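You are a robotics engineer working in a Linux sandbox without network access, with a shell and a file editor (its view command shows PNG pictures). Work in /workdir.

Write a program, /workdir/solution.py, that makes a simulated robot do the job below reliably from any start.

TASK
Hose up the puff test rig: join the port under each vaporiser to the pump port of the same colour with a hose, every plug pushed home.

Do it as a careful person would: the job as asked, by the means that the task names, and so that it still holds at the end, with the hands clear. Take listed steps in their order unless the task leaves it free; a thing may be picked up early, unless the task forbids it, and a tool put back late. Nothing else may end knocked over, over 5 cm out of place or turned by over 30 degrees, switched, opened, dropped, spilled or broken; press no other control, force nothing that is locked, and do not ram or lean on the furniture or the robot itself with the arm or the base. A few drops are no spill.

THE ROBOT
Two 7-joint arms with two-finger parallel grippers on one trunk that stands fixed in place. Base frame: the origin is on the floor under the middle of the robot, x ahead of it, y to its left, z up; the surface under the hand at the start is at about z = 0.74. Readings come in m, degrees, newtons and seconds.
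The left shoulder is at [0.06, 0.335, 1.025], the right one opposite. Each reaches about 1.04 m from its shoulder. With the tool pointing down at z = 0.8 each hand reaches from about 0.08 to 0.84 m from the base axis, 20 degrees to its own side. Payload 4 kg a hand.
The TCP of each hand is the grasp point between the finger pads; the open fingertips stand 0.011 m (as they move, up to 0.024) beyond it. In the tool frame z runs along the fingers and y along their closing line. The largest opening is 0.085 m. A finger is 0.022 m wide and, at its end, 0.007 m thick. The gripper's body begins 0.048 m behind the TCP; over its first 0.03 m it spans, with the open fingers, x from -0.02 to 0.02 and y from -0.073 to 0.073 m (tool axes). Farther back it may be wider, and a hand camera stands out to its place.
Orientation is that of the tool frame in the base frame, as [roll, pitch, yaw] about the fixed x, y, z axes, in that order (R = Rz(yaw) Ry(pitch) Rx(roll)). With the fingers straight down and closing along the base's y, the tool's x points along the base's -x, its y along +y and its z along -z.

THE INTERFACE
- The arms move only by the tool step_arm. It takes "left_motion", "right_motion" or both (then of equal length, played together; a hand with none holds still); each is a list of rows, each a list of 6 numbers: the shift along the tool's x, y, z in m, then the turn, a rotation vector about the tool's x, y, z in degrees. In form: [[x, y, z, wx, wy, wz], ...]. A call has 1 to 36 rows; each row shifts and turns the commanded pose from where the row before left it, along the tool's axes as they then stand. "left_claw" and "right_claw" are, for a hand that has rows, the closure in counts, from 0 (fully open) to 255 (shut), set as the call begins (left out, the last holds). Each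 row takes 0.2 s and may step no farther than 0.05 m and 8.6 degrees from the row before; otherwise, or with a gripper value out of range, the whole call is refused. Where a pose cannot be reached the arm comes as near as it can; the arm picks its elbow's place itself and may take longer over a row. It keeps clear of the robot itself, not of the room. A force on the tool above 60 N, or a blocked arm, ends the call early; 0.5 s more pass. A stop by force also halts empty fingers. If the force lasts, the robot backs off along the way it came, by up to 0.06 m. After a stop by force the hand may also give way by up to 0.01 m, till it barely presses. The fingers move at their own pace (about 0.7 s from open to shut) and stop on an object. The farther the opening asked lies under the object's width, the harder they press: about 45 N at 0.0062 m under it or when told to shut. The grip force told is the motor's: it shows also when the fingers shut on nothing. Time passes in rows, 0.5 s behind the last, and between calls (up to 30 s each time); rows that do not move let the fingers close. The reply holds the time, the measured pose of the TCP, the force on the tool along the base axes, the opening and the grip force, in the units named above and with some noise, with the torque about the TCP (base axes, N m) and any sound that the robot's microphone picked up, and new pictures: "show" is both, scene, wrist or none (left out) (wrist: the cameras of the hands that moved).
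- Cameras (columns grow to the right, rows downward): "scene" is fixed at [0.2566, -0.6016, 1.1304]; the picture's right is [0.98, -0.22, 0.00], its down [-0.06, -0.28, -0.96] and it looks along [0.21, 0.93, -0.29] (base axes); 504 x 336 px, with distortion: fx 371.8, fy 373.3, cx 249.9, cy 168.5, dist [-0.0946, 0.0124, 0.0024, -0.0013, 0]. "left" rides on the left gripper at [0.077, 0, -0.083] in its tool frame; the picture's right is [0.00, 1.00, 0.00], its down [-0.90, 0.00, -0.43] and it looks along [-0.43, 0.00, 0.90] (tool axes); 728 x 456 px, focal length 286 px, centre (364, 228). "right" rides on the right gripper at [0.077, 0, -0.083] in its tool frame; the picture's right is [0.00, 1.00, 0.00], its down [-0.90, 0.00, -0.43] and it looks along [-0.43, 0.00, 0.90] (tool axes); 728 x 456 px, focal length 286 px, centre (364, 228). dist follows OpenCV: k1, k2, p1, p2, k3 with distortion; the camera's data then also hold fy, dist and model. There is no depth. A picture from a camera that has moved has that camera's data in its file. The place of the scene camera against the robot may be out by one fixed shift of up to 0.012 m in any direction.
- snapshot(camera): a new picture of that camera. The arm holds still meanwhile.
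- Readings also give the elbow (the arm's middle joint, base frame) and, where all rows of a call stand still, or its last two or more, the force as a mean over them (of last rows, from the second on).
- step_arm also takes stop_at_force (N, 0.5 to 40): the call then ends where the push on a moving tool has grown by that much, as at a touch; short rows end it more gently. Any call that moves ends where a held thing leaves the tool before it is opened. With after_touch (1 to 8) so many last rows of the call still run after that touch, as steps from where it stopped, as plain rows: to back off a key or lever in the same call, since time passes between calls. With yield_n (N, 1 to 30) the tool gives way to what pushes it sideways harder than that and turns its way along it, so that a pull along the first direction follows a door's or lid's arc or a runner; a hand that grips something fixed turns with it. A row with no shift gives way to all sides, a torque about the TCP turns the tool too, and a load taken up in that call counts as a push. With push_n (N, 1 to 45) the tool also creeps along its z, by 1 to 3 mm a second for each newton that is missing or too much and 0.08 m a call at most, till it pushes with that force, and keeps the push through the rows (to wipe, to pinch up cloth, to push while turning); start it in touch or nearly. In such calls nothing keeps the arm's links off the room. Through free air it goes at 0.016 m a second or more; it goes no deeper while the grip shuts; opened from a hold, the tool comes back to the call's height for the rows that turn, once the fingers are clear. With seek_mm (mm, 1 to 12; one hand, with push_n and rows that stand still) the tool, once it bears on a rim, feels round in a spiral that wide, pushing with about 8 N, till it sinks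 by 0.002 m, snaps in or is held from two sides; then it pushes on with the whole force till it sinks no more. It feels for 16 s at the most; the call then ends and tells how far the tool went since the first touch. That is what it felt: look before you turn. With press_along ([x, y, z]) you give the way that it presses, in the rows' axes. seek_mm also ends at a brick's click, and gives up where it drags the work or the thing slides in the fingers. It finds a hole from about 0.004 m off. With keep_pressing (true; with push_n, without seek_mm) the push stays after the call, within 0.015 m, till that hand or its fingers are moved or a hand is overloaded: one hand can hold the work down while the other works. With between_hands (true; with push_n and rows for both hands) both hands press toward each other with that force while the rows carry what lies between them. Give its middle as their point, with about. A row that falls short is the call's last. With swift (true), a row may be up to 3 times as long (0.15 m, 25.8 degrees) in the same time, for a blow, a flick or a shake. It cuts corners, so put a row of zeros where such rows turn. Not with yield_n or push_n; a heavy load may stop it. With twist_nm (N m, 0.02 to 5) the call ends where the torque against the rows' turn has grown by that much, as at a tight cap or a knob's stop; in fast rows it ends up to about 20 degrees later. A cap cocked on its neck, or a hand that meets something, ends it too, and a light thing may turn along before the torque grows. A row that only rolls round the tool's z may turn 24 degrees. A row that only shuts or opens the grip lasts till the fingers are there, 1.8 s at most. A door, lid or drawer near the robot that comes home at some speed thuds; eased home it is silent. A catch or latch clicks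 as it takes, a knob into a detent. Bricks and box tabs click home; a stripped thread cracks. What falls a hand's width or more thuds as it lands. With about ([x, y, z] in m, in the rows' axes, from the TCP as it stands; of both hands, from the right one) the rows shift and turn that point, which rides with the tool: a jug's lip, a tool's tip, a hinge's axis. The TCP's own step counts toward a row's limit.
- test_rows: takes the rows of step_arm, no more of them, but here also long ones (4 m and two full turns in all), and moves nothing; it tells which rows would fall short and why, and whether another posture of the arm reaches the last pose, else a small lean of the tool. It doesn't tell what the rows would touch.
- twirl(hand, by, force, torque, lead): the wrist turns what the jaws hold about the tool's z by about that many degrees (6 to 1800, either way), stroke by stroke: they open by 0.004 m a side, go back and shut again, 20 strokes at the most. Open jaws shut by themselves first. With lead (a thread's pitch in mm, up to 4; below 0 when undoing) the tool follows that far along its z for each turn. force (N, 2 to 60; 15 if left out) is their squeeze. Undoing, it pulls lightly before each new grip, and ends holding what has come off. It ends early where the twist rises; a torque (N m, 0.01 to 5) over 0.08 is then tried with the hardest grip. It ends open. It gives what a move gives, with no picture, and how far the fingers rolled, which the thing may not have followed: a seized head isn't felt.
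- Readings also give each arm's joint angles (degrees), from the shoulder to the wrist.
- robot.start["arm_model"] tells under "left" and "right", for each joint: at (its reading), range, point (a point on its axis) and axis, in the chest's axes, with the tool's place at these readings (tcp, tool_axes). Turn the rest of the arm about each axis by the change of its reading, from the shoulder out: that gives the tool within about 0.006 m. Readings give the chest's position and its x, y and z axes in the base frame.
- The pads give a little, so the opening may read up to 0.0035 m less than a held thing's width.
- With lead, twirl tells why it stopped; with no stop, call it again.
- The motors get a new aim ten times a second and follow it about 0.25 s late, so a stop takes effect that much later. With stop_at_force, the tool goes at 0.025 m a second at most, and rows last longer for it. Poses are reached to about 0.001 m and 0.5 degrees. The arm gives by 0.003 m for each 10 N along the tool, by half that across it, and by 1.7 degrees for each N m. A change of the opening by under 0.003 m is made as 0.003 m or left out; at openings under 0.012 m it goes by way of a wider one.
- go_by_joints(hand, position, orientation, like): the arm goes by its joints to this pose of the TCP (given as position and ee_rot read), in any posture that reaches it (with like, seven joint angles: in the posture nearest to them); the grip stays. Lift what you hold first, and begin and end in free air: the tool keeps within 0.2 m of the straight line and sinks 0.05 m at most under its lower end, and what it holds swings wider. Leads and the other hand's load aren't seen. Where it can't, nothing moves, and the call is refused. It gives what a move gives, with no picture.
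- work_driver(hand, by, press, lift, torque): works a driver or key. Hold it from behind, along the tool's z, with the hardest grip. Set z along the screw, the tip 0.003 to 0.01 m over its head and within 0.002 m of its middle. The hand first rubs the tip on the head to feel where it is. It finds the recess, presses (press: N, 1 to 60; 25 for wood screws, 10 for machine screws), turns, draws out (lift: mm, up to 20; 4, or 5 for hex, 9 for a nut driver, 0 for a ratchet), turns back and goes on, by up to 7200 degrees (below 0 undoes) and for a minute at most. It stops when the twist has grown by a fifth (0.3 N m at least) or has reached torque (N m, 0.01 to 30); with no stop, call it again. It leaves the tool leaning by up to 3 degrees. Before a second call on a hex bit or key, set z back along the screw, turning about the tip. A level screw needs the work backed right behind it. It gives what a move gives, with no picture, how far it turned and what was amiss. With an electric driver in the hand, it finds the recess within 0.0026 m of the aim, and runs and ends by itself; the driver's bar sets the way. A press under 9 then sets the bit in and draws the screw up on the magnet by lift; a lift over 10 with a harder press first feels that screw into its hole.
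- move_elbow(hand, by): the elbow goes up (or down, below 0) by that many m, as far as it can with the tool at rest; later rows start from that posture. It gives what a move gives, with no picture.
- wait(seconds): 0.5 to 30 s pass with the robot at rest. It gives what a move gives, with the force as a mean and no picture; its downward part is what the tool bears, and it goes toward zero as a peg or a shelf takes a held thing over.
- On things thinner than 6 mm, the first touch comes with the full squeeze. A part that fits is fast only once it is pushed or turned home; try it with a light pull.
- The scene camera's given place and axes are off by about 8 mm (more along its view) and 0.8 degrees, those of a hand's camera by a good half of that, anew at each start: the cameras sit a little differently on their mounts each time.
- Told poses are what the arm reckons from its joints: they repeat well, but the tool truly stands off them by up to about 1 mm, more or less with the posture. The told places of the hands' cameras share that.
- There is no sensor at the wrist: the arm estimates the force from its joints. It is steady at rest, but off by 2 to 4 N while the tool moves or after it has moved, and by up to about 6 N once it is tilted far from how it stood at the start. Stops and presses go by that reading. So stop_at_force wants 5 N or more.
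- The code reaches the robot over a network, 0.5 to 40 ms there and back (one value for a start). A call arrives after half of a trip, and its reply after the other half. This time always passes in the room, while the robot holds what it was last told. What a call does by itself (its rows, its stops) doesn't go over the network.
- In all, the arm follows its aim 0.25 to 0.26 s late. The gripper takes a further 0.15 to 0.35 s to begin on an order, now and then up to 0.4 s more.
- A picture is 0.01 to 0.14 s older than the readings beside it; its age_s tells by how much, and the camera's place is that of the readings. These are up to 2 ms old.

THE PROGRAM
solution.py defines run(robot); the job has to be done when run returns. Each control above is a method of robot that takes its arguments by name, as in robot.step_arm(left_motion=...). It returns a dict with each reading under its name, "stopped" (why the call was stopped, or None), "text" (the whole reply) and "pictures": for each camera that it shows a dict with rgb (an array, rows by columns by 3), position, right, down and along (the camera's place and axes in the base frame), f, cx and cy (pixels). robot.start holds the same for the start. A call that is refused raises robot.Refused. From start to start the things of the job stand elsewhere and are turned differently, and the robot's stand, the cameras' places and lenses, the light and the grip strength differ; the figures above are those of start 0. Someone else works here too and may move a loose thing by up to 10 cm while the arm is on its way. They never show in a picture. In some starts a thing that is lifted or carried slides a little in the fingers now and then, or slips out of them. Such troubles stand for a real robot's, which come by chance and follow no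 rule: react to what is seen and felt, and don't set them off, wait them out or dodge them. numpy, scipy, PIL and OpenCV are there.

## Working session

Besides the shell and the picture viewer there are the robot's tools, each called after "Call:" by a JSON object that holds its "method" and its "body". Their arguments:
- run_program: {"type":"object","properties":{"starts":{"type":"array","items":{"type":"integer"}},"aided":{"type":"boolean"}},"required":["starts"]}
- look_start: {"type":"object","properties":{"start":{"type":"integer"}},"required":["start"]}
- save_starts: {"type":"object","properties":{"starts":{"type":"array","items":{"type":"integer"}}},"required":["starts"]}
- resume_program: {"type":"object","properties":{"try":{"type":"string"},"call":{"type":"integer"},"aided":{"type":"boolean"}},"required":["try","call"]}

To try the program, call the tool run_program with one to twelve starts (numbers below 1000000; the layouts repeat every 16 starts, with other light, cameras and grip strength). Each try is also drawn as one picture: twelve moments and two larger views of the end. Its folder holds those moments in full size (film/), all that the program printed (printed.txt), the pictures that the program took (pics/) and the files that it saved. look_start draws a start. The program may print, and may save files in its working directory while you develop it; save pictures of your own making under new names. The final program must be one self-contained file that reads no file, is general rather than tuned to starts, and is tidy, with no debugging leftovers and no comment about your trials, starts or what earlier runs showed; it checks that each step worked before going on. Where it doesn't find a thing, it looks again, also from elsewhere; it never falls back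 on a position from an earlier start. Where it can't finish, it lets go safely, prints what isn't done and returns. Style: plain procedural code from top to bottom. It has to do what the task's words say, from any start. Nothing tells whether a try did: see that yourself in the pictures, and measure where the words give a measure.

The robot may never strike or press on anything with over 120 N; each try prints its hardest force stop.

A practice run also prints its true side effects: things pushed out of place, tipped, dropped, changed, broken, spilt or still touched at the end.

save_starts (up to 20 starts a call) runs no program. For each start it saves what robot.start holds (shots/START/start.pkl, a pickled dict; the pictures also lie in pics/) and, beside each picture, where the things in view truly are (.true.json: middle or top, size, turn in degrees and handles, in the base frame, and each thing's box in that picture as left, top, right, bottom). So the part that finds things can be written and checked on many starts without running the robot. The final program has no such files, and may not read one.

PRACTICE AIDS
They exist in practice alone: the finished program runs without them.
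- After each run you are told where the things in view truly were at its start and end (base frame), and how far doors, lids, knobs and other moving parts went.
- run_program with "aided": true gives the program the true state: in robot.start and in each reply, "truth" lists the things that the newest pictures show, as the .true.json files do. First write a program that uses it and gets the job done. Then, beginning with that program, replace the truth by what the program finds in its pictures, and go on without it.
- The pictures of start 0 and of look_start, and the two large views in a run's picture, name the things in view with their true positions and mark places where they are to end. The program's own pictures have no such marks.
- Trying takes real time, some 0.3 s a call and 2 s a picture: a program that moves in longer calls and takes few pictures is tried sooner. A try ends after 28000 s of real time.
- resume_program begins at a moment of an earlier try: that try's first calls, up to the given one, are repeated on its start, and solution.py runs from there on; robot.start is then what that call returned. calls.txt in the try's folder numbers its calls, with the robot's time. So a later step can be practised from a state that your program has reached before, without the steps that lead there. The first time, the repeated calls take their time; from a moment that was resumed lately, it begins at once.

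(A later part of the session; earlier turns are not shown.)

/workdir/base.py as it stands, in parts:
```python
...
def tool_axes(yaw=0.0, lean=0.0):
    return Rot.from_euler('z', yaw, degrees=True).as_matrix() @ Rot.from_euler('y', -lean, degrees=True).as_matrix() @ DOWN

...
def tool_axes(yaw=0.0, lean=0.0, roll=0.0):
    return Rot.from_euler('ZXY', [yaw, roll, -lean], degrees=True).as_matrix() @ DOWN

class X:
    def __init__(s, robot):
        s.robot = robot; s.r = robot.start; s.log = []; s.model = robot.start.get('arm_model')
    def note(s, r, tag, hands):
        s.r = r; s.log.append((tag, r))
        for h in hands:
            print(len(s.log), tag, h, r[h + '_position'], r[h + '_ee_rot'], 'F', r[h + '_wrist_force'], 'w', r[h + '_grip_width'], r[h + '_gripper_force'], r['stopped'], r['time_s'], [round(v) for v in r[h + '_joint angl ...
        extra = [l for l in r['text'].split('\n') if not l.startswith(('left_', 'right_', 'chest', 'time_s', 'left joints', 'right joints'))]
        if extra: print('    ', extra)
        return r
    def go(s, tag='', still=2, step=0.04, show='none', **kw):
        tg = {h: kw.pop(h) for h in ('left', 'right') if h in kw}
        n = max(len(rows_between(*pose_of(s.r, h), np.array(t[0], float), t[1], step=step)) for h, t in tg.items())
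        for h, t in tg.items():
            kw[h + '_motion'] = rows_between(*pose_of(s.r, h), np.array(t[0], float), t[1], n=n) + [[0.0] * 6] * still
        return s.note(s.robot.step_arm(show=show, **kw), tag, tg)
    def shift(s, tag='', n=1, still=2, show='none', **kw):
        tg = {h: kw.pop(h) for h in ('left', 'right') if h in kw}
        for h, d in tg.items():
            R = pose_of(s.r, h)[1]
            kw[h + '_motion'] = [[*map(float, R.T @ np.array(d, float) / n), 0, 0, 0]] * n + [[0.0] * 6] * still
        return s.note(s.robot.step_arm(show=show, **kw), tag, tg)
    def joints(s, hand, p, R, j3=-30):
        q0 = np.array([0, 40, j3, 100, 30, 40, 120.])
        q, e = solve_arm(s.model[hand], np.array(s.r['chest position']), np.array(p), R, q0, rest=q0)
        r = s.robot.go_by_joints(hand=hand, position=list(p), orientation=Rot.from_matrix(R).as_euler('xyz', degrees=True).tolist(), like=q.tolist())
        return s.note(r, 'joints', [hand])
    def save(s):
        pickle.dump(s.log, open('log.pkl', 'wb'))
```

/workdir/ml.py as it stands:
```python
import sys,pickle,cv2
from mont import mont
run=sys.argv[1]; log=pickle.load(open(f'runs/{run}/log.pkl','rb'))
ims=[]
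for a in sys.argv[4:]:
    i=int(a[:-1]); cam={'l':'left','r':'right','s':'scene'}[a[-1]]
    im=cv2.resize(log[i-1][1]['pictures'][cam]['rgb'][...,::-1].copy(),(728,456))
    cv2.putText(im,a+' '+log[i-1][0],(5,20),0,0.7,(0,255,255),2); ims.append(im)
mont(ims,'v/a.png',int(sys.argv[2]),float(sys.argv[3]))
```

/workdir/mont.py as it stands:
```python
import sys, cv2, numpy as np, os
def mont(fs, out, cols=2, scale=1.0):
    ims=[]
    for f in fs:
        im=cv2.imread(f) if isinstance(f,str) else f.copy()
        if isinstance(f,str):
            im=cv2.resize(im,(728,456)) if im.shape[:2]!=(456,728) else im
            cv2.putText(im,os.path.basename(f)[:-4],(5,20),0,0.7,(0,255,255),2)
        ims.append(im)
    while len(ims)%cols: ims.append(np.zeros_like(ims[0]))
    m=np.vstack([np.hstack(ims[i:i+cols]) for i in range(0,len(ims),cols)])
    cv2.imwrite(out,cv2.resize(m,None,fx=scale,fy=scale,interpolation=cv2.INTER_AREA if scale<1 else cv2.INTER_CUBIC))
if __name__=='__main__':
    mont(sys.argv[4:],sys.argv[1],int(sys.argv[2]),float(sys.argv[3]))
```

View /workdir/v/a.png

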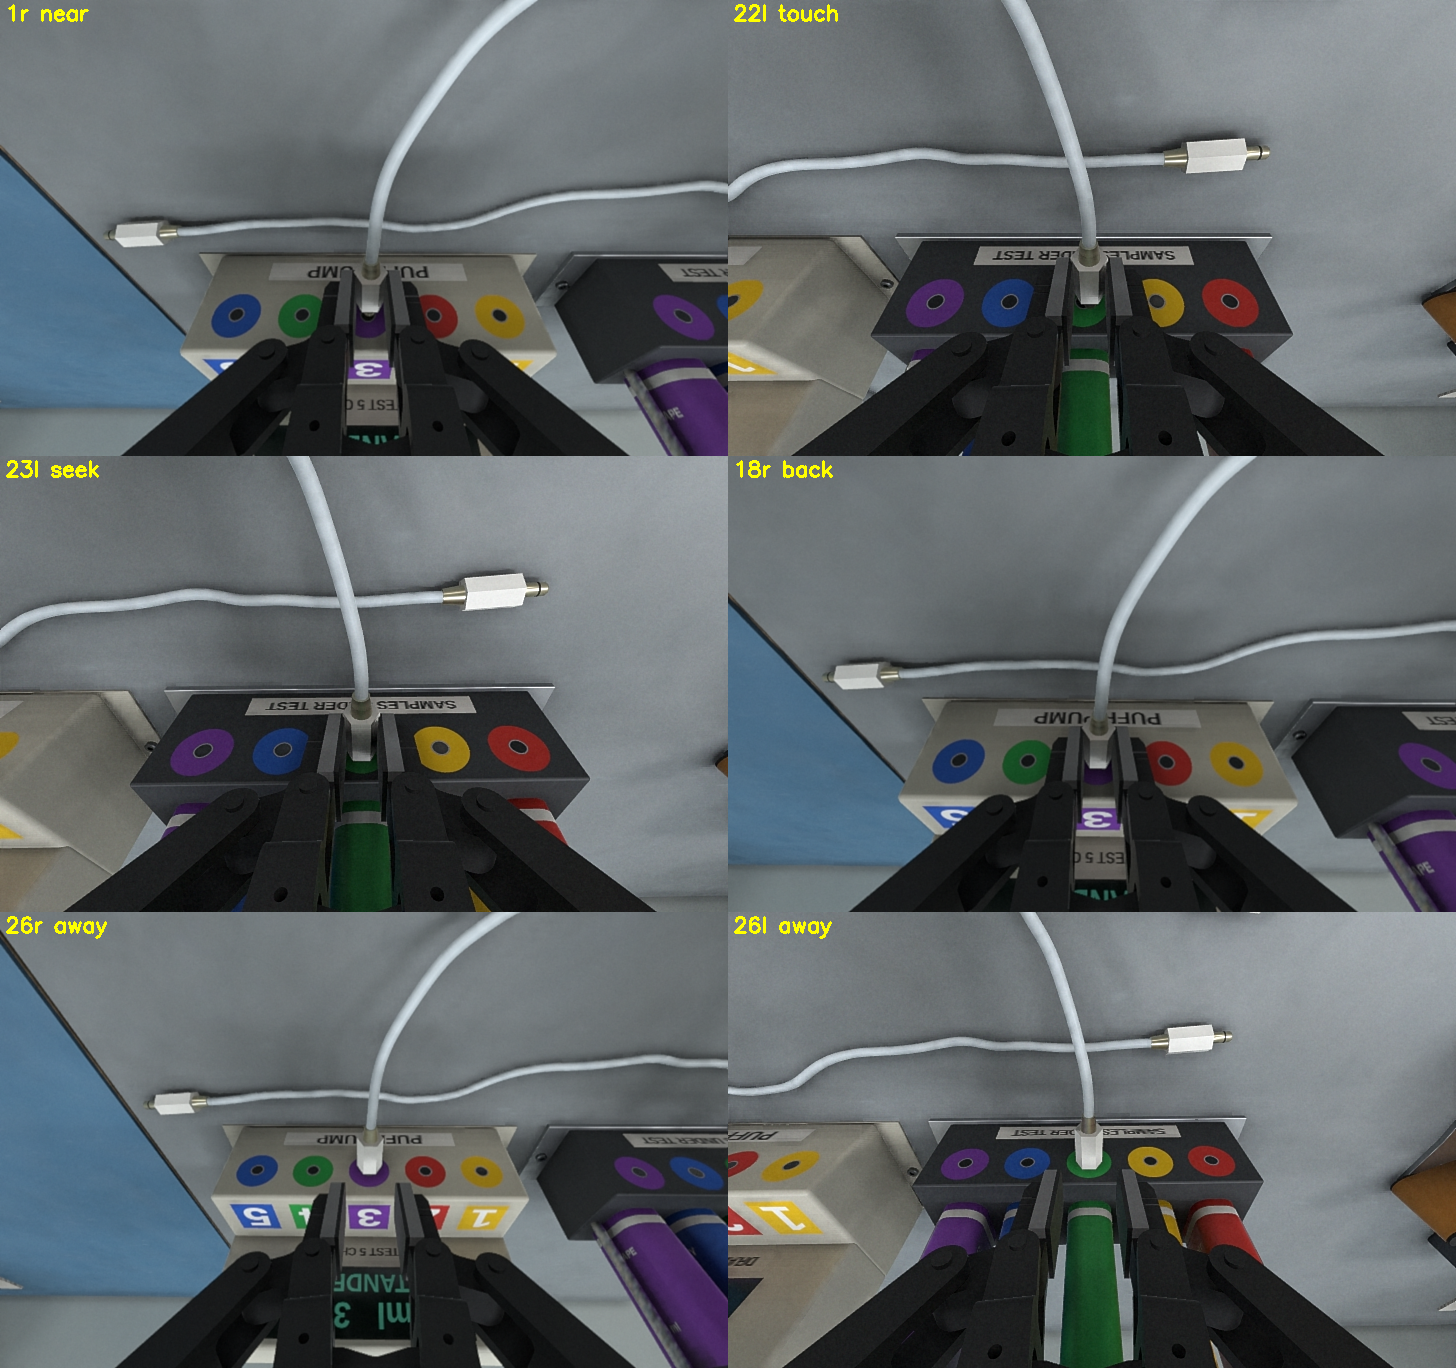

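```bash
cd /workdir; cat > rig.py <<'EOF'
from base import *
from scipy.optimize import least_squares
TABLE = 0.74
DISC = 0.025
UP = np.array([0.0, 0.0, 1.0])

def camera(pic, mount):
    axes = np.array([pic['right'], pic['down'], pic['along']], float).T
    return {'rgb': pic['rgb'], 'at': pic['position'] + axes @ mount[3:], 'axes': axes @ Rot.from_rotvec(mount[:3]).as_matrix(),
            'f': pic['f'], 'centre': np.array([pic['cx'], pic['cy']]) - 0.5}

def project(cam, points):
    c = (np.asarray(points) - cam['at']) @ cam['axes']
    return cam['centre'] + cam['f'] * c[..., :2] / np.maximum(c[..., 2:], 1e-3)

def sight(cam, pixels):
    uv = (np.asarray(pixels, float) - cam['centre']) / cam['f']
    return np.concatenate([uv, np.ones_like(uv[..., :1])], -1) @ cam['axes'].T

def hue_gap(a, b):
    return np.abs((a - b + 180) % 360 - 180)

def find_discs(cam):
    hsv = cv2.cvtColor(cv2.GaussianBlur(cam['rgb'].astype(np.float32) / 255, (0, 0), 0.7), cv2.COLOR_RGB2HSV)
    chroma = hsv[..., 1] * hsv[..., 2]
    discs = []
    for least in (0.4, 0.52, 0.3):
        mask = ((hsv[..., 1] > least) & (chroma > 0.25 * least)).astype(np.uint8)
        for contour in cv2.findContours(mask, cv2.RETR_LIST, cv2.CHAIN_APPROX_NONE)[0]:
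            if not 24 < len(contour) < 400:
                continue
            (u, v), (a, b), angle = cv2.fitEllipse(contour)
            if not a > max(7, 0.3 * b) or abs(cv2.contourArea(contour) / (np.pi * a * b / 4) - 1) > 0.025:
                continue
            if any(np.hypot(*(d['pixel'] - (u, v))) < a / 2 for d in discs):
                continue
            box = np.s_[max(0, int(v - b / 2)):int(v + b / 2) + 2, max(0, int(u - b / 2)):int(u + b / 2) + 2]
            vv, uu = np.indices(mask.shape)[(slice(None), *box)]
            c, s = np.cos(np.radians(angle)), np.sin(np.radians(angle))
            radius = 2 * np.hypot(((uu - u) * c + (vv - v) * s) / a, ((vv - v) * c - (uu - u) * s) / b)
            ring, bore = (radius > 0.55) & (radius < 0.85), radius < 0.22
            if not bore.any() or mask[box][ring].mean() < 0.9:
                continue
            colour = np.median(chroma[box][ring])
            if np.median(chroma[box][bore]) > 0.7 * colour or np.median(hsv[box][..., 2][bore]) > np.median(hsv[box][..., 2][ring]):
                continue
            weight = np.clip((0.85 * colour - chroma[box]) / (0.5 * colour), 0, 1) * (radius < 0.55)
            pixel = np.array([(weight * uu).sum(), (weight * vv).sum()]) / weight.sum()
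            rays = sight(cam, contour[:, 0] )
            rays /= np.linalg.norm(rays, axis=1)[:, None]
            span = np.arccos(np.clip(rays @ rays.T, -1, 1).min()) + 0.7 / cam['f']
            ray = sight(cam, pixel)
            hue = np.degrees(np.angle(np.exp(1j * np.radians(hsv[box][..., 0][ring])).mean())) % 360
            discs.append({'pixel': pixel, 'hue': hue, 'at': cam['at'] + ray / np.linalg.norm(ray) * DISC / span, 'ray': ray})
    return discs

def find_rows(cam):
    discs = [d for d in find_discs(cam) if abs(d['at'][2] - TABLE - 0.05) < 0.06]
    rows = []
    for first in discs:
        z = first['at'][2]
        spots = np.array([cam['at'] + d['ray'] * (z - cam['at'][2]) / d['ray'][2] for d in discs])
        for last in spots:
            step = (last - first['at']) / 4
            if not DISC < step[1] < 2 * DISC:
                continue
            gaps = np.linalg.norm(first['at'] + np.arange(5)[:, None, None] * step - spots, axis=2)
            row = [discs[i] for i in gaps.argmin(1)]
            hues = np.array([d['hue'] for d in row])
            if gaps.min(1).max() < 0.004 and np.sort(hue_gap(hues[:, None], hues), 1)[:, 1].min() > 20:
                z = np.median([d['at'][2] for d in row])
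                rows.append({'ports': np.array([cam['at'] + d['ray'] * (z - cam['at'][2]) / d['ray'][2] for d in row]), 'hues': hues})
    return rows

def row_ports(x):
    return x[:3] + np.outer(np.arange(5) - 2, [-np.sin(x[3]), np.cos(x[3]), 0]) * x[4]

def survey_row(pics, row):
    seen = []
    for pic in pics:
        for d in find_discs(camera(pic, np.zeros(6))):
            i = hue_gap(row['hues'], d['hue']).argmin()
            if hue_gap(row['hues'][i], d['hue']) < 20 and np.linalg.norm(d['at'] - row['ports'][i]) < 0.05:
                seen.append((pic, i, d['pixel']))
    def misses(x):
        ports = row_ports(x[6:])
        return np.concatenate([project(camera(pic, x[:6]), ports[i]) - pixel for pic, i, pixel in seen] + [x[:3] / 0.03, x[3:6] / 0.02])
    step = (row['ports'][4] - row['ports'][0]) / 4
    x = np.r_[np.zeros(6), row['ports'].mean(0), np.arctan2(-step[0], step[1]), np.linalg.norm(step)]
    fit = least_squares(misses, x, loss='soft_l1', f_scale=0.5, x_scale=0.01)
    return fit.x, len(seen), np.sqrt(np.mean(fit.fun ** 2))
EOF
cat > t3.py <<'EOF'
from rig import *
np.set_printoptions(precision=3,suppress=True,linewidth=200)
for s in range(16):
    S=pickle.load(open(f'shots/{s}/start.pkl','rb'))
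    print(s,end=' ')
    for h in ['right','left']:
        cam=camera(S['pictures'][h],np.zeros(6))
        print(h[0],len(find_discs(cam)),[(r['ports'].mean(0).round(3).tolist()) for r in find_rows(cam)],end=' ')
    print()
for r in find_rows(cam): print(r['hues'])
EOF
python3 t3.py
```

```text
0 r 4 [] l 0 [] 
1 r 0 [] l 6 [[0.615, 0.184, 0.82]] 
2 r 2 [] l 9 [[0.616, 0.193, 0.818]] 
3 r 0 [] l 7 [[0.607, 0.101, 0.826]] 
4 r 10 [[0.6, 0.156, 0.829], [0.637, -0.052, 0.777]] l 7 [[0.619, 0.192, 0.814]] 
5 r 0 [] l 7 [[0.604, 0.251, 0.831]] 
6 r 0 [] l 7 [[0.614, 0.206, 0.825]] 
7 r 0 [] l 6 [] 
8 r 3 [] l 1 [] 
9 r 2 [] l 1 [] 
10 r 0 [] l 0 [] 
11 r 0 [] l 4 [] 
12 r 7 [] l 7 [[0.56, 0.094, 0.835]] 
13 r 3 [] l 8 [[0.619, 0.15, 0.808]] 
14 r 0 [] l 5 [] 
15 r 1 [] l 7 [[0.615, 0.146, 0.818]] 
[274.508 221.378 133.384  44.468   1.592]
```

```bash
cd /workdir; python3 - <<'EOF'
s=open('rig.py').read()
a=s.index("            rays = sight(cam, contour[:, 0] )"); b=s.index("            ray = sight(cam, pixel)")
s=s[:a]+s[b:]
s=s.replace("""            ray = sight(cam, pixel)
""","").replace("'at': cam['at'] + ray / np.linalg.norm(ray) * DISC / span, 'ray': ray}","'at': on_level(cam, pixel, TABLE + PORT_HEIGHT)}")
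s=s.replace("def hue_gap","""def on_level(cam, pixels, z):
    rays = sight(cam, pixels)
    return cam['at'] + rays * (z - cam['at'][2]) / np.minimum(rays[..., 2:], -1e-3)

def hue_gap""").replace("DISC = 0.025","PORT_HEIGHT = 0.045\nPORT_PITCH = 0.036")
a=s.index("def find_rows"); b=s.index("def row_ports")
s=s[:a]+'''def find_rows(cam):
    discs = find_discs(cam)
    spots = np.array([d['at'] for d in discs])
    rows = []
    for first in spots:
        for last in spots:
            step = (last - first) / 4
            if step[1] < 0 or abs(np.linalg.norm(step) / PORT_PITCH - 1) > 0.2:
                continue
            gaps = np.linalg.norm(first + np.arange(5)[:, None, None] * step - spots, axis=2)
            hues = np.array([discs[i]['hue'] for i in gaps.argmin(1)])
            if gaps.min(1).max() < 0.005 and np.sort(hue_gap(hues[:, None], hues), 1)[:, 1].min() > 20:
                rows.append({'ports': spots[gaps.argmin(1)], 'hues': hues})
    return rows

'''+s[b:]
open('rig.py','w').write(s)
EOF
python3 t3.py; (cat base.py; grep -v "^from base" rig.py) > solution.py; cat >> solution.py <<'EOF'

def run(robot):
    x = X(robot)
    x.joints('right', [0.45, -0.16, 1.0], tool_axes(0, 15))
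    x.joints('left', [0.45, 0.22, 1.0], tool_axes(15, 15))
    r = x.go('look', right=([0.48, -0.08, 0.92], tool_axes(0, 25)), left=([0.48, 0.2, 0.92], tool_axes(0, 25)), left_claw=180, right_claw=180, show='wrist')
    rows = {}
    for h in ('right', 'left'):
        found = find_rows(camera(r['pictures'][h], np.zeros(6)))
        print(h, [f['ports'].mean(0).round(3) for f in found])
        rows[h] = found
    al = sorted(rows['right'] + rows['left'], key=lambda f: f['ports'][0, 1])
    if len(al) >= 2:
        rows = {'right': al[0], 'left': al[-1]}
        pics = {'left': [], 'right': []}
        for back, z, yaw, lean, roll in [(0.06, 0.09, 0, 40, 0), (0.05, 0.06, 45, 20, 0), (0.05, 0.07, 20, 5, 20), (0.04, 0.08, 15, -10, 0), (0.05, 0.06, -20, 15, -15), (0.045, 0.04, 5, 20, 0)]:
            tg = {}
            for h, sg in (('left', 1), ('right', -1)):
                tg[h] = (rows[h]['ports'].mean(0) + [-back, sg * 0.03, z], tool_axes(sg * yaw, lean, -sg * roll))
            r = x.go('cal', show='wrist', still=2, left_claw=0, right_claw=0, **tg)
            for h in pics: pics[h].append(r['pictures'][h])
        for h in pics:
            v, n, rms = survey_row(pics[h], rows[h])
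            print('RESULT', h, n, round(rms, 2), np.degrees(v[:3]).round(2), v[3:].round(4))
        c = (rows['left']['ports'].mean(0) + rows['right']['ports'].mean(0)) / 2
        x.go('over', right=([c[0] - 0.12, c[1] - 0.19, 0.94], tool_axes(-5, -5)), left=([c[0] - 0.12, c[1] + 0.19, 0.94], tool_axes(5, -5)), show='wrist')
        x.go('side', right=([c[0] - 0.14, c[1] - 0.22, 0.86], tool_axes(-90, -10)), left=([c[0] - 0.14, c[1] + 0.22, 0.86], tool_axes(90, -10)), show='wrist', left_claw=180, right_claw=180)
    x.save()
EOF
```

```text
0 r 4 [] l 0 [] 
1 r 0 [] l 6 [[0.644, 0.184, 0.785]] 
2 r 2 [] l 9 [[0.638, 0.188, 0.785]] 
3 r 0 [] l 7 [[0.639, 0.094, 0.785]] 
4 r 10 [[0.633, 0.193, 0.785], [0.631, -0.054, 0.785]] l 7 [[0.642, 0.192, 0.785]] 
5 r 0 [] l 7 [[0.638, 0.242, 0.785]] 
6 r 0 [] l 7 [[0.639, 0.192, 0.785]] 
7 r 0 [] l 6 [] 
8 r 3 [] l 1 [] 
9 r 2 [] l 1 [] 
10 r 0 [] l 0 [] 
11 r 0 [] l 4 [] 
12 r 7 [] l 7 [[0.593, 0.091, 0.785]] 
13 r 3 [] l 8 [[0.637, 0.151, 0.785]] 
14 r 0 [] l 5 [] 
15 r 1 [] l 7 [[0.638, 0.147, 0.785]] 
[274.508 221.378 133.384  44.468   1.592]
```

Call:
{"method": "run_program", "body": {"starts": [1,2], "aided": true}}

```text
start 1: the program ran to its end; ended at 25 s after 11 calls; force stops 0; side effects: none; picture: runs/005_start1/film.png
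truly, at the start (base frame, m): silicone hose middle [0.391, 0.031, 0.743]; hose plug middle [0.399, 0.248, 0.746], turned -75.0 degrees; hose plug middle [0.383, -0.186, 0.746], turned 112.0 degrees; silicone hose middle [0.448, 0.104, 0.743]; hose plug middle [0.448, 0.321, 0.746], turned -73.0 degrees; hose plug middle [0.448, -0.114, 0.746], turned 114.0 degrees; silicone hose middle [0.592, 0.05, 0.743]; hose plug middle [0.587, 0.267, 0.746], turned -100.0 degrees; hose plug middle [0.592, -0.167, 0.746], turned 74.0 degrees; silicone hose middle [0.5, 0.068, 0.743]; hose plug middle [0.49, 0.285, 0.746], turned -71.0 degrees; hose plug middle [0.51, -0.149, 0.746], turned 116.0 degrees; silicone hose middle [0.592, 0.124, 0.746]; hose plug middle [0.627, 0.34, 0.746], turned 170.0 degrees; hose plug middle [0.562, -0.092, 0.747], turned 177.0 degrees
truly, at the end (base frame, m): silicone hose middle [0.391, 0.031, 0.743]; hose plug middle [0.399, 0.248, 0.746], turned -75.0 degrees; hose plug middle [0.383, -0.186, 0.746], turned 112.0 degrees; silicone hose middle [0.448, 0.104, 0.743]; hose plug middle [0.448, 0.321, 0.746], turned -73.0 degrees; hose plug middle [0.448, -0.114, 0.746], turned 114.0 degrees; silicone hose middle [0.592, 0.05, 0.743]; hose plug middle [0.587, 0.267, 0.746], turned -100.0 degrees; hose plug middle [0.592, -0.167, 0.746], turned 74.0 degrees; silicone hose middle [0.5, 0.068, 0.743]; hose plug middle [0.49, 0.285, 0.746], turned -71.0 degrees; hose plug middle [0.51, -0.149, 0.746], turned 116.0 degrees; silicone hose middle [0.592, 0.124, 0.746]; hose plug middle [0.627, 0.34, 0.746], turned 170.0 degrees; hose plug middle [0.562, -0.092, 0.747], turned 177.0 degrees; red tape gun middle [0.558, 0.489, 0.769], turned 10.0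 degrees
 36, 104]
right [array([0.646, 0.204, 0.785]), array([ 0.644, -0.051,  0.785])]
left [array([ 0.643, -0.06 ,  0.785]), array([0.644, 0.184, 0.785])]
4 cal left [0.586, 0.2337, 0.8757] [-180.0, 39.9, 179.9] F [-0.5, -0.1, 0.2] w 0.0853 0.1 None 9.5 [54, 37, 53, 126, 55, -22, 102]
4 cal right [0.5831, -0.0899, 0.8754] [-180.0, 40.3, 180.0] F [-1.4, 0.5, 0.7] w 0.0853 0.0 None 9.5 [44, 34, 11, 114, 92, 17, 56]
5 cal left [0.5957, 0.2339, 0.8445] [-179.8, 20.3, -135.0] F [-0.3, -0.7, 1.3] w 0.0853 0.1 None 12.2 [19, 39, -2, 95, 31, 41, 92]
5 cal right [0.5934, -0.0902, 0.8451] [180.0, 20.0, 135.1] F [-1.2, 0.1, -0.4] w 0.0853 0.0 None 12.2 [29, 46, -10, 80, 33, 56, 80]
6 cal left [0.5967, 0.2345, 0.8554] [-160.0, 4.6, -158.4] F [-0.1, -0.5, 1.3] w 0.0853 0.1 None 14.1 [-23, 43, -38, 96, 15, 35, 144]
6 cal right [0.593, -0.0893, 0.8552] [159.8, 4.8, 158.2] F [-2.7, -0.9, 0.5] w 0.0853 0.1 None 14.1 [-5, 45, -38, 93, 25, 34, 120]
7 cal left [0.6055, 0.2342, 0.8643] [180.0, -10.1, -164.8] F [-1.1, -0.9, 1.2] w 0.0853 0.1 None 15.9 [-6, 53, -30, 65, 19, 76, 143]
7 cal right [0.6029, -0.09, 0.8646] [-180.0, -10.2, 164.8] F [-1.7, 1.0, 0.0] w 0.0853 0.0 None 15.9 [12, 56, -22, 55, 11, 80, 136]
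8 cal left [0.5962, 0.2341, 0.8454] [164.7, 14.7, 156.0] F [-0.2, 0.8, 0.4] w 0.0853 0.0 None 18.2 [2, 38, -24, 102, 52, 38, 142]
8 cal right [0.5936, -0.0899, 0.8458] [-164.7, 14.5, -155.7] F [-0.5, 0.7, 0.3] w 0.0853 0.2 None 18.2 [24, 43, -15, 89, 41, 45, 140]
9 cal left [0.6013, 0.2342, 0.8251] [179.9, 20.0, -175.1] F [0.7, 1.1, 1.9] w 0.0853 0.1 None 20.0 [0, 39, -20, 104, 46, 26, 122]
9 cal right [0.5982, -0.09, 0.8244] [-179.7, 20.1, 174.9] F [-0.9, 0.4, 0.8] w 0.0853 0.0 None 20.0 [24, 42, -10, 94, 36, 33, 116]
RESULT left 28 0.11 [ 0.22  0.03 -0.2 ] [ 0.007  -0.0018 -0.0027  0.6391  0.1915  0.7849  0.0027  0.0359]
RESULT right 27 0.15 [ 0.02 -0.01 -0.26] [ 0.000e+00 -5.000e-04  7.900e-03  6.394e-01 -5.210e-02  7.856e-01
 -1.000e-04  3.620e-02]
10 over left [0.5245, 0.2609, 0.94] [180.0, -4.8, -175.0] F [-2.5, -0.2, 2.5] w 0.0853 0.0 None 22.0 [-16, 36, -39, 85, 21, 72, 149]
10 over right [0.5242, -0.1175, 0.9406] [-179.9, -4.9, 174.9] F [-1.2, -0.3, 1.4] w 0.0853 0.1 None 22.0 [9, 38, -26, 76, 14, 73, 140]
11 side left [0.5032, 0.2932, 0.8605] [179.9, -9.7, -89.9] F [-0.4, 1.1, 0.3] w 0.0248 0.1 None 25.4 [-15, 33, -19, 102, 1, 46, 88]
11 side right [0.5044, -0.1484, 0.8594] [-179.5, -10.2, 90.1] F [-0.4, -0.6, -0.8] w 0.0252 0.0 None 25.4 [9, 34, -9, 99, -7, 45, 78]

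start 2: the program ran to its end; ended at 25 s after 11 calls; force stops 0; side effects: none; picture: runs/005_start2/film.png
truly, at the start (base frame, m): silicone hose middle [0.382, 0.04, 0.743]; hose plug middle [0.384, 0.258, 0.746], turned -74.0 degrees; hose plug middle [0.38, -0.177, 0.746], turned 113.0 degrees; silicone hose middle [0.444, 0.051, 0.743]; hose plug middle [0.441, 0.269, 0.746], turned -73.0 degrees; hose plug middle [0.448, -0.166, 0.746], turned 114.0 degrees; silicone hose middle [0.464, 0.119, 0.743]; hose plug middle [0.452, 0.336, 0.746], turned -70.0 degrees; hose plug middle [0.475, -0.098, 0.746], turned 117.0 degrees; silicone hose middle [0.59, 0.038, 0.745]; hose plug middle [0.509, 0.237, 0.746], turned -1.0 degrees; hose plug middle [0.62, -0.166, 0.746], turned -8.0 degrees; silicone hose middle [0.571, 0.126, 0.743]; hose plug middle [0.56, 0.342, 0.746], turned -131.0 degrees; hose plug middle [0.563, -0.09, 0.746], turned 61.0 degrees; red tape gun middle [0.558, 0.489, 0.769], turned 10.0 degrees
truly, at the end (base frame, m): silicone hose middle [0.382, 0.04, 0.743]; hose plug middle [0.384, 0.258, 0.746], turned -74.0 degrees; hose plug middle [0.38, -0.177, 0.746], turned 113.0 degrees; silicone hose middle [0.444, 0.051, 0.743]; hose plug middle [0.441, 0.269, 0.746], turned -73.0 degrees; hose plug middle [0.448, -0.166, 0.746], turned 114.0 degrees; silicone hose middle [0.464, 0.119, 0.743]; hose plug middle [0.452, 0.336, 0.746], turned -70.0 degrees; hose plug middle [0.475, -0.098, 0.746], turned 117.0 degrees; silicone hose middle [0.59, 0.038, 0.745]; hose plug middle [0.509, 0.237, 0.746], turned -1.0 degrees; hose plug middle [0.62, -0.166, 0.746], turned -8.0 degrees; silicone hose middle [0.571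, 0.126, 0.743]; hose plug middle [0.56, 0.342, 0.746], turned -131.0 degrees; hose plug middle [0.563, -0.09, 0.746], turned 61.0 degrees; red tape gun middle [0.558, 0.489, 0.769], turned 10.0 degrees
 F [0.8, 0.8, -1.3] w 0.0249 0.0 None 6.4 [29, 22, -15, 111, 41, 35, 106]
right [array([ 0.639, -0.049,  0.785]), array([0.636, 0.192, 0.785])]
left [array([ 0.638, -0.058,  0.785])]
4 cal left [0.5764, 0.2212, 0.8752] [179.8, 40.2, 179.8] F [0.0, 0.8, 1.4] w 0.0852 0.1 None 9.4 [59, 39, 57, 128, 56, -23, 99]
4 cal right [0.5785, -0.0882, 0.8752] [-179.7, 40.1, -179.6] F [-0.5, 0.6, 0.7] w 0.0852 0.1 None 9.4 [51, 34, 20, 115, 90, 13, 56]
5 cal left [0.5863, 0.222, 0.8456] [-179.9, 19.9, -134.9] F [0.1, -0.9, 1.6] w 0.0852 0.0 None 12.2 [20, 38, -3, 96, 31, 42, 90]
5 cal right [0.5877, -0.0875, 0.8446] [179.9, 19.9, 134.8] F [0.7, 0.7, 0.3] w 0.0852 0.0 None 12.2 [31, 46, -6, 81, 30, 54, 81]
6 cal left [0.5864, 0.2217, 0.8548] [-159.9, 5.0, -158.2] F [-0.6, 0.1, 1.2] w 0.0852 0.1 None 14.2 [-21, 42, -37, 99, 15, 32, 142]
6 cal right [0.5878, -0.087, 0.8551] [160.0, 4.6, 158.2] F [-0.3, -1.3, 0.0] w 0.0852 0.0 None 14.2 [-3, 43, -35, 93, 21, 33, 122]
7 cal left [0.5957, 0.2221, 0.8648] [-180.0, -10.2, -165.0] F [-0.4, -1.8, 0.8] w 0.0852 0.1 None 15.9 [-5, 52, -31, 67, 19, 75, 142]
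7 cal right [0.598, -0.0879, 0.8651] [-179.9, -9.7, 165.0] F [1.2, -1.0, -0.8] w 0.0852 0.0 None 15.9 [13, 55, -20, 56, 10, 78, 136]
8 cal left [0.5858, 0.221, 0.8453] [164.5, 14.5, 156.1] F [-0.5, -0.3, 0.1] w 0.0852 0.0 None 18.2 [4, 38, -24, 102, 52, 38, 140]
8 cal right [0.5879, -0.0871, 0.8453] [-164.8, 14.2, -156.0] F [2.1, -0.7, 0.2] w 0.0852 0.1 None 18.2 [25, 42, -14, 89, 40, 45, 140]
9 cal left [0.5911, 0.2218, 0.8245] [179.9, 20.1, -175.2] F [-0.2, -0.5, 2.0] w 0.0852 0.0 None 19.9 [2, 38, -19, 105, 47, 26, 119]
9 cal right [0.5931, -0.0881, 0.8251] [-179.9, 20.1, 175.1] F [-0.7, 0.7, -0.5] w 0.0852 0.0 None 19.9 [26, 42, -7, 94, 32, 32, 118]
RESULT left 27 0.16 [ 0.01 -0.2   0.05] [0.0042 0.     0.004  0.6386 0.1916 0.7841 0.0009 0.0361]
RESULT right 26 0.12 [-0.28  0.01  0.36] [-0.0027 -0.0015 -0.0014  0.6382 -0.0527  0.7857  0.0027  0.0356]
10 over left [0.5169, 0.2571, 0.941] [-179.8, -5.3, -175.0] F [1.0, -1.4, -0.6] w 0.0852 0.0 None 22.0 [-16, 36, -40, 86, 21, 72, 148]
10 over right [0.5168, -0.1229, 0.9396] [179.8, -4.9, 175.0] F [0.8, -0.7, 0.5] w 0.0852 0.0 None 22.0 [8, 37, -25, 79, 12, 72, 141]
11 side left [0.4977, 0.2877, 0.8594] [-179.8, -9.8, -89.8] F [0.1, -0.6, 1.5] w 0.0252 0.0 None 25.3 [-16, 33, -21, 104, 2, 45, 87]
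11 side right [0.4971, -0.1528, 0.8603] [179.9, -10.0, 89.8] F [1.5, -0.8, -1.2] w 0.0243 0.0 None 25.3 [11, 33, -7, 101, -9, 44, 79]
```

```bash
cd /workdir; python3 ml.py 005_start2 2 1 10r 10l 11r 11l; cp v/a.png v/b.png; python3 ml.py 005_start1 2 1 10r 11l; python3 -c "
import cv2,numpy as np
cv2.imwrite('v/a.png',np.vstack([cv2.imread('v/b.png'),cv2.imread('v/a.png')]))"
```

```text
(no output)
```

View /workdir/v/a.png

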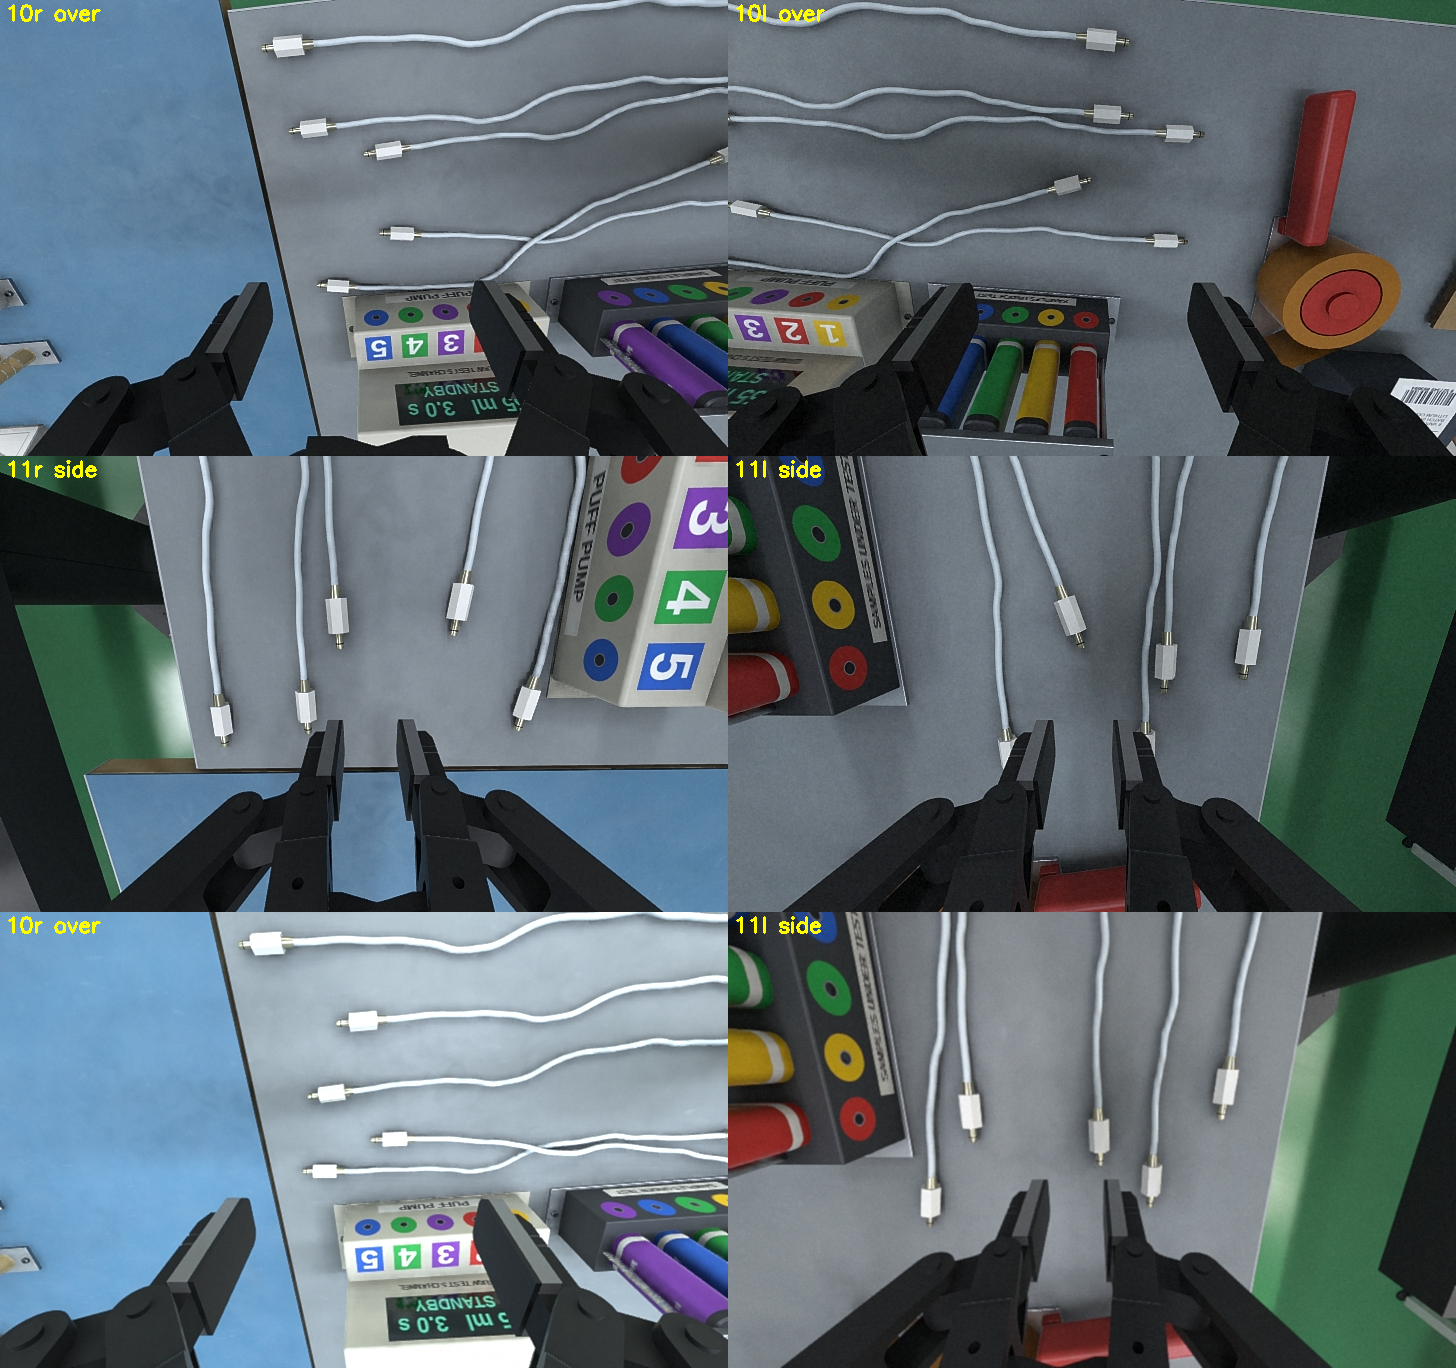

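```bash
cd /workdir; python3 - <<'EOF'
s=open('base.py').read()
s=s.replace("            print(len(s.log), tag,","            dbg(len(s.log), tag,").replace("if extra: print(","if extra: dbg(")
s=s.replace("class X:","def dbg(*a):\n    with open('dbg.txt', 'a') as f: print(*a, file=f)\n\nclass X:")
open('base.py','w').write(s)
t=open('solution.py').read(); t=t[t.index('def run(robot)'):]
t=t.replace("print(h, [f","dbg(h, [f").replace("print('RESULT', h, n, round(rms, 2), np.degrees(v[:3]).round(2), v[3:].round(4))","print(h, n, round(rms, 2), v[6:].round(4)); x.log.append(('mount' + h, v))")
t=t.replace("c[0] - 0.12, c[1] - 0.19, 0.94], tool_axes(-5, -5)","c[0] - 0.104, c[1] - 0.13, 0.97], tool_axes(0, -8)").replace("c[0] - 0.12, c[1] + 0.19, 0.94], tool_axes(5, -5)","c[0] - 0.104, c[1] + 0.13, 0.97], tool_axes(0, -8)")
open('survey_run.py','w').write(t)
EOF
(cat base.py; grep -v "^from base" rig.py; echo; cat survey_run.py) > solution.py
```

```text
(no output)
```

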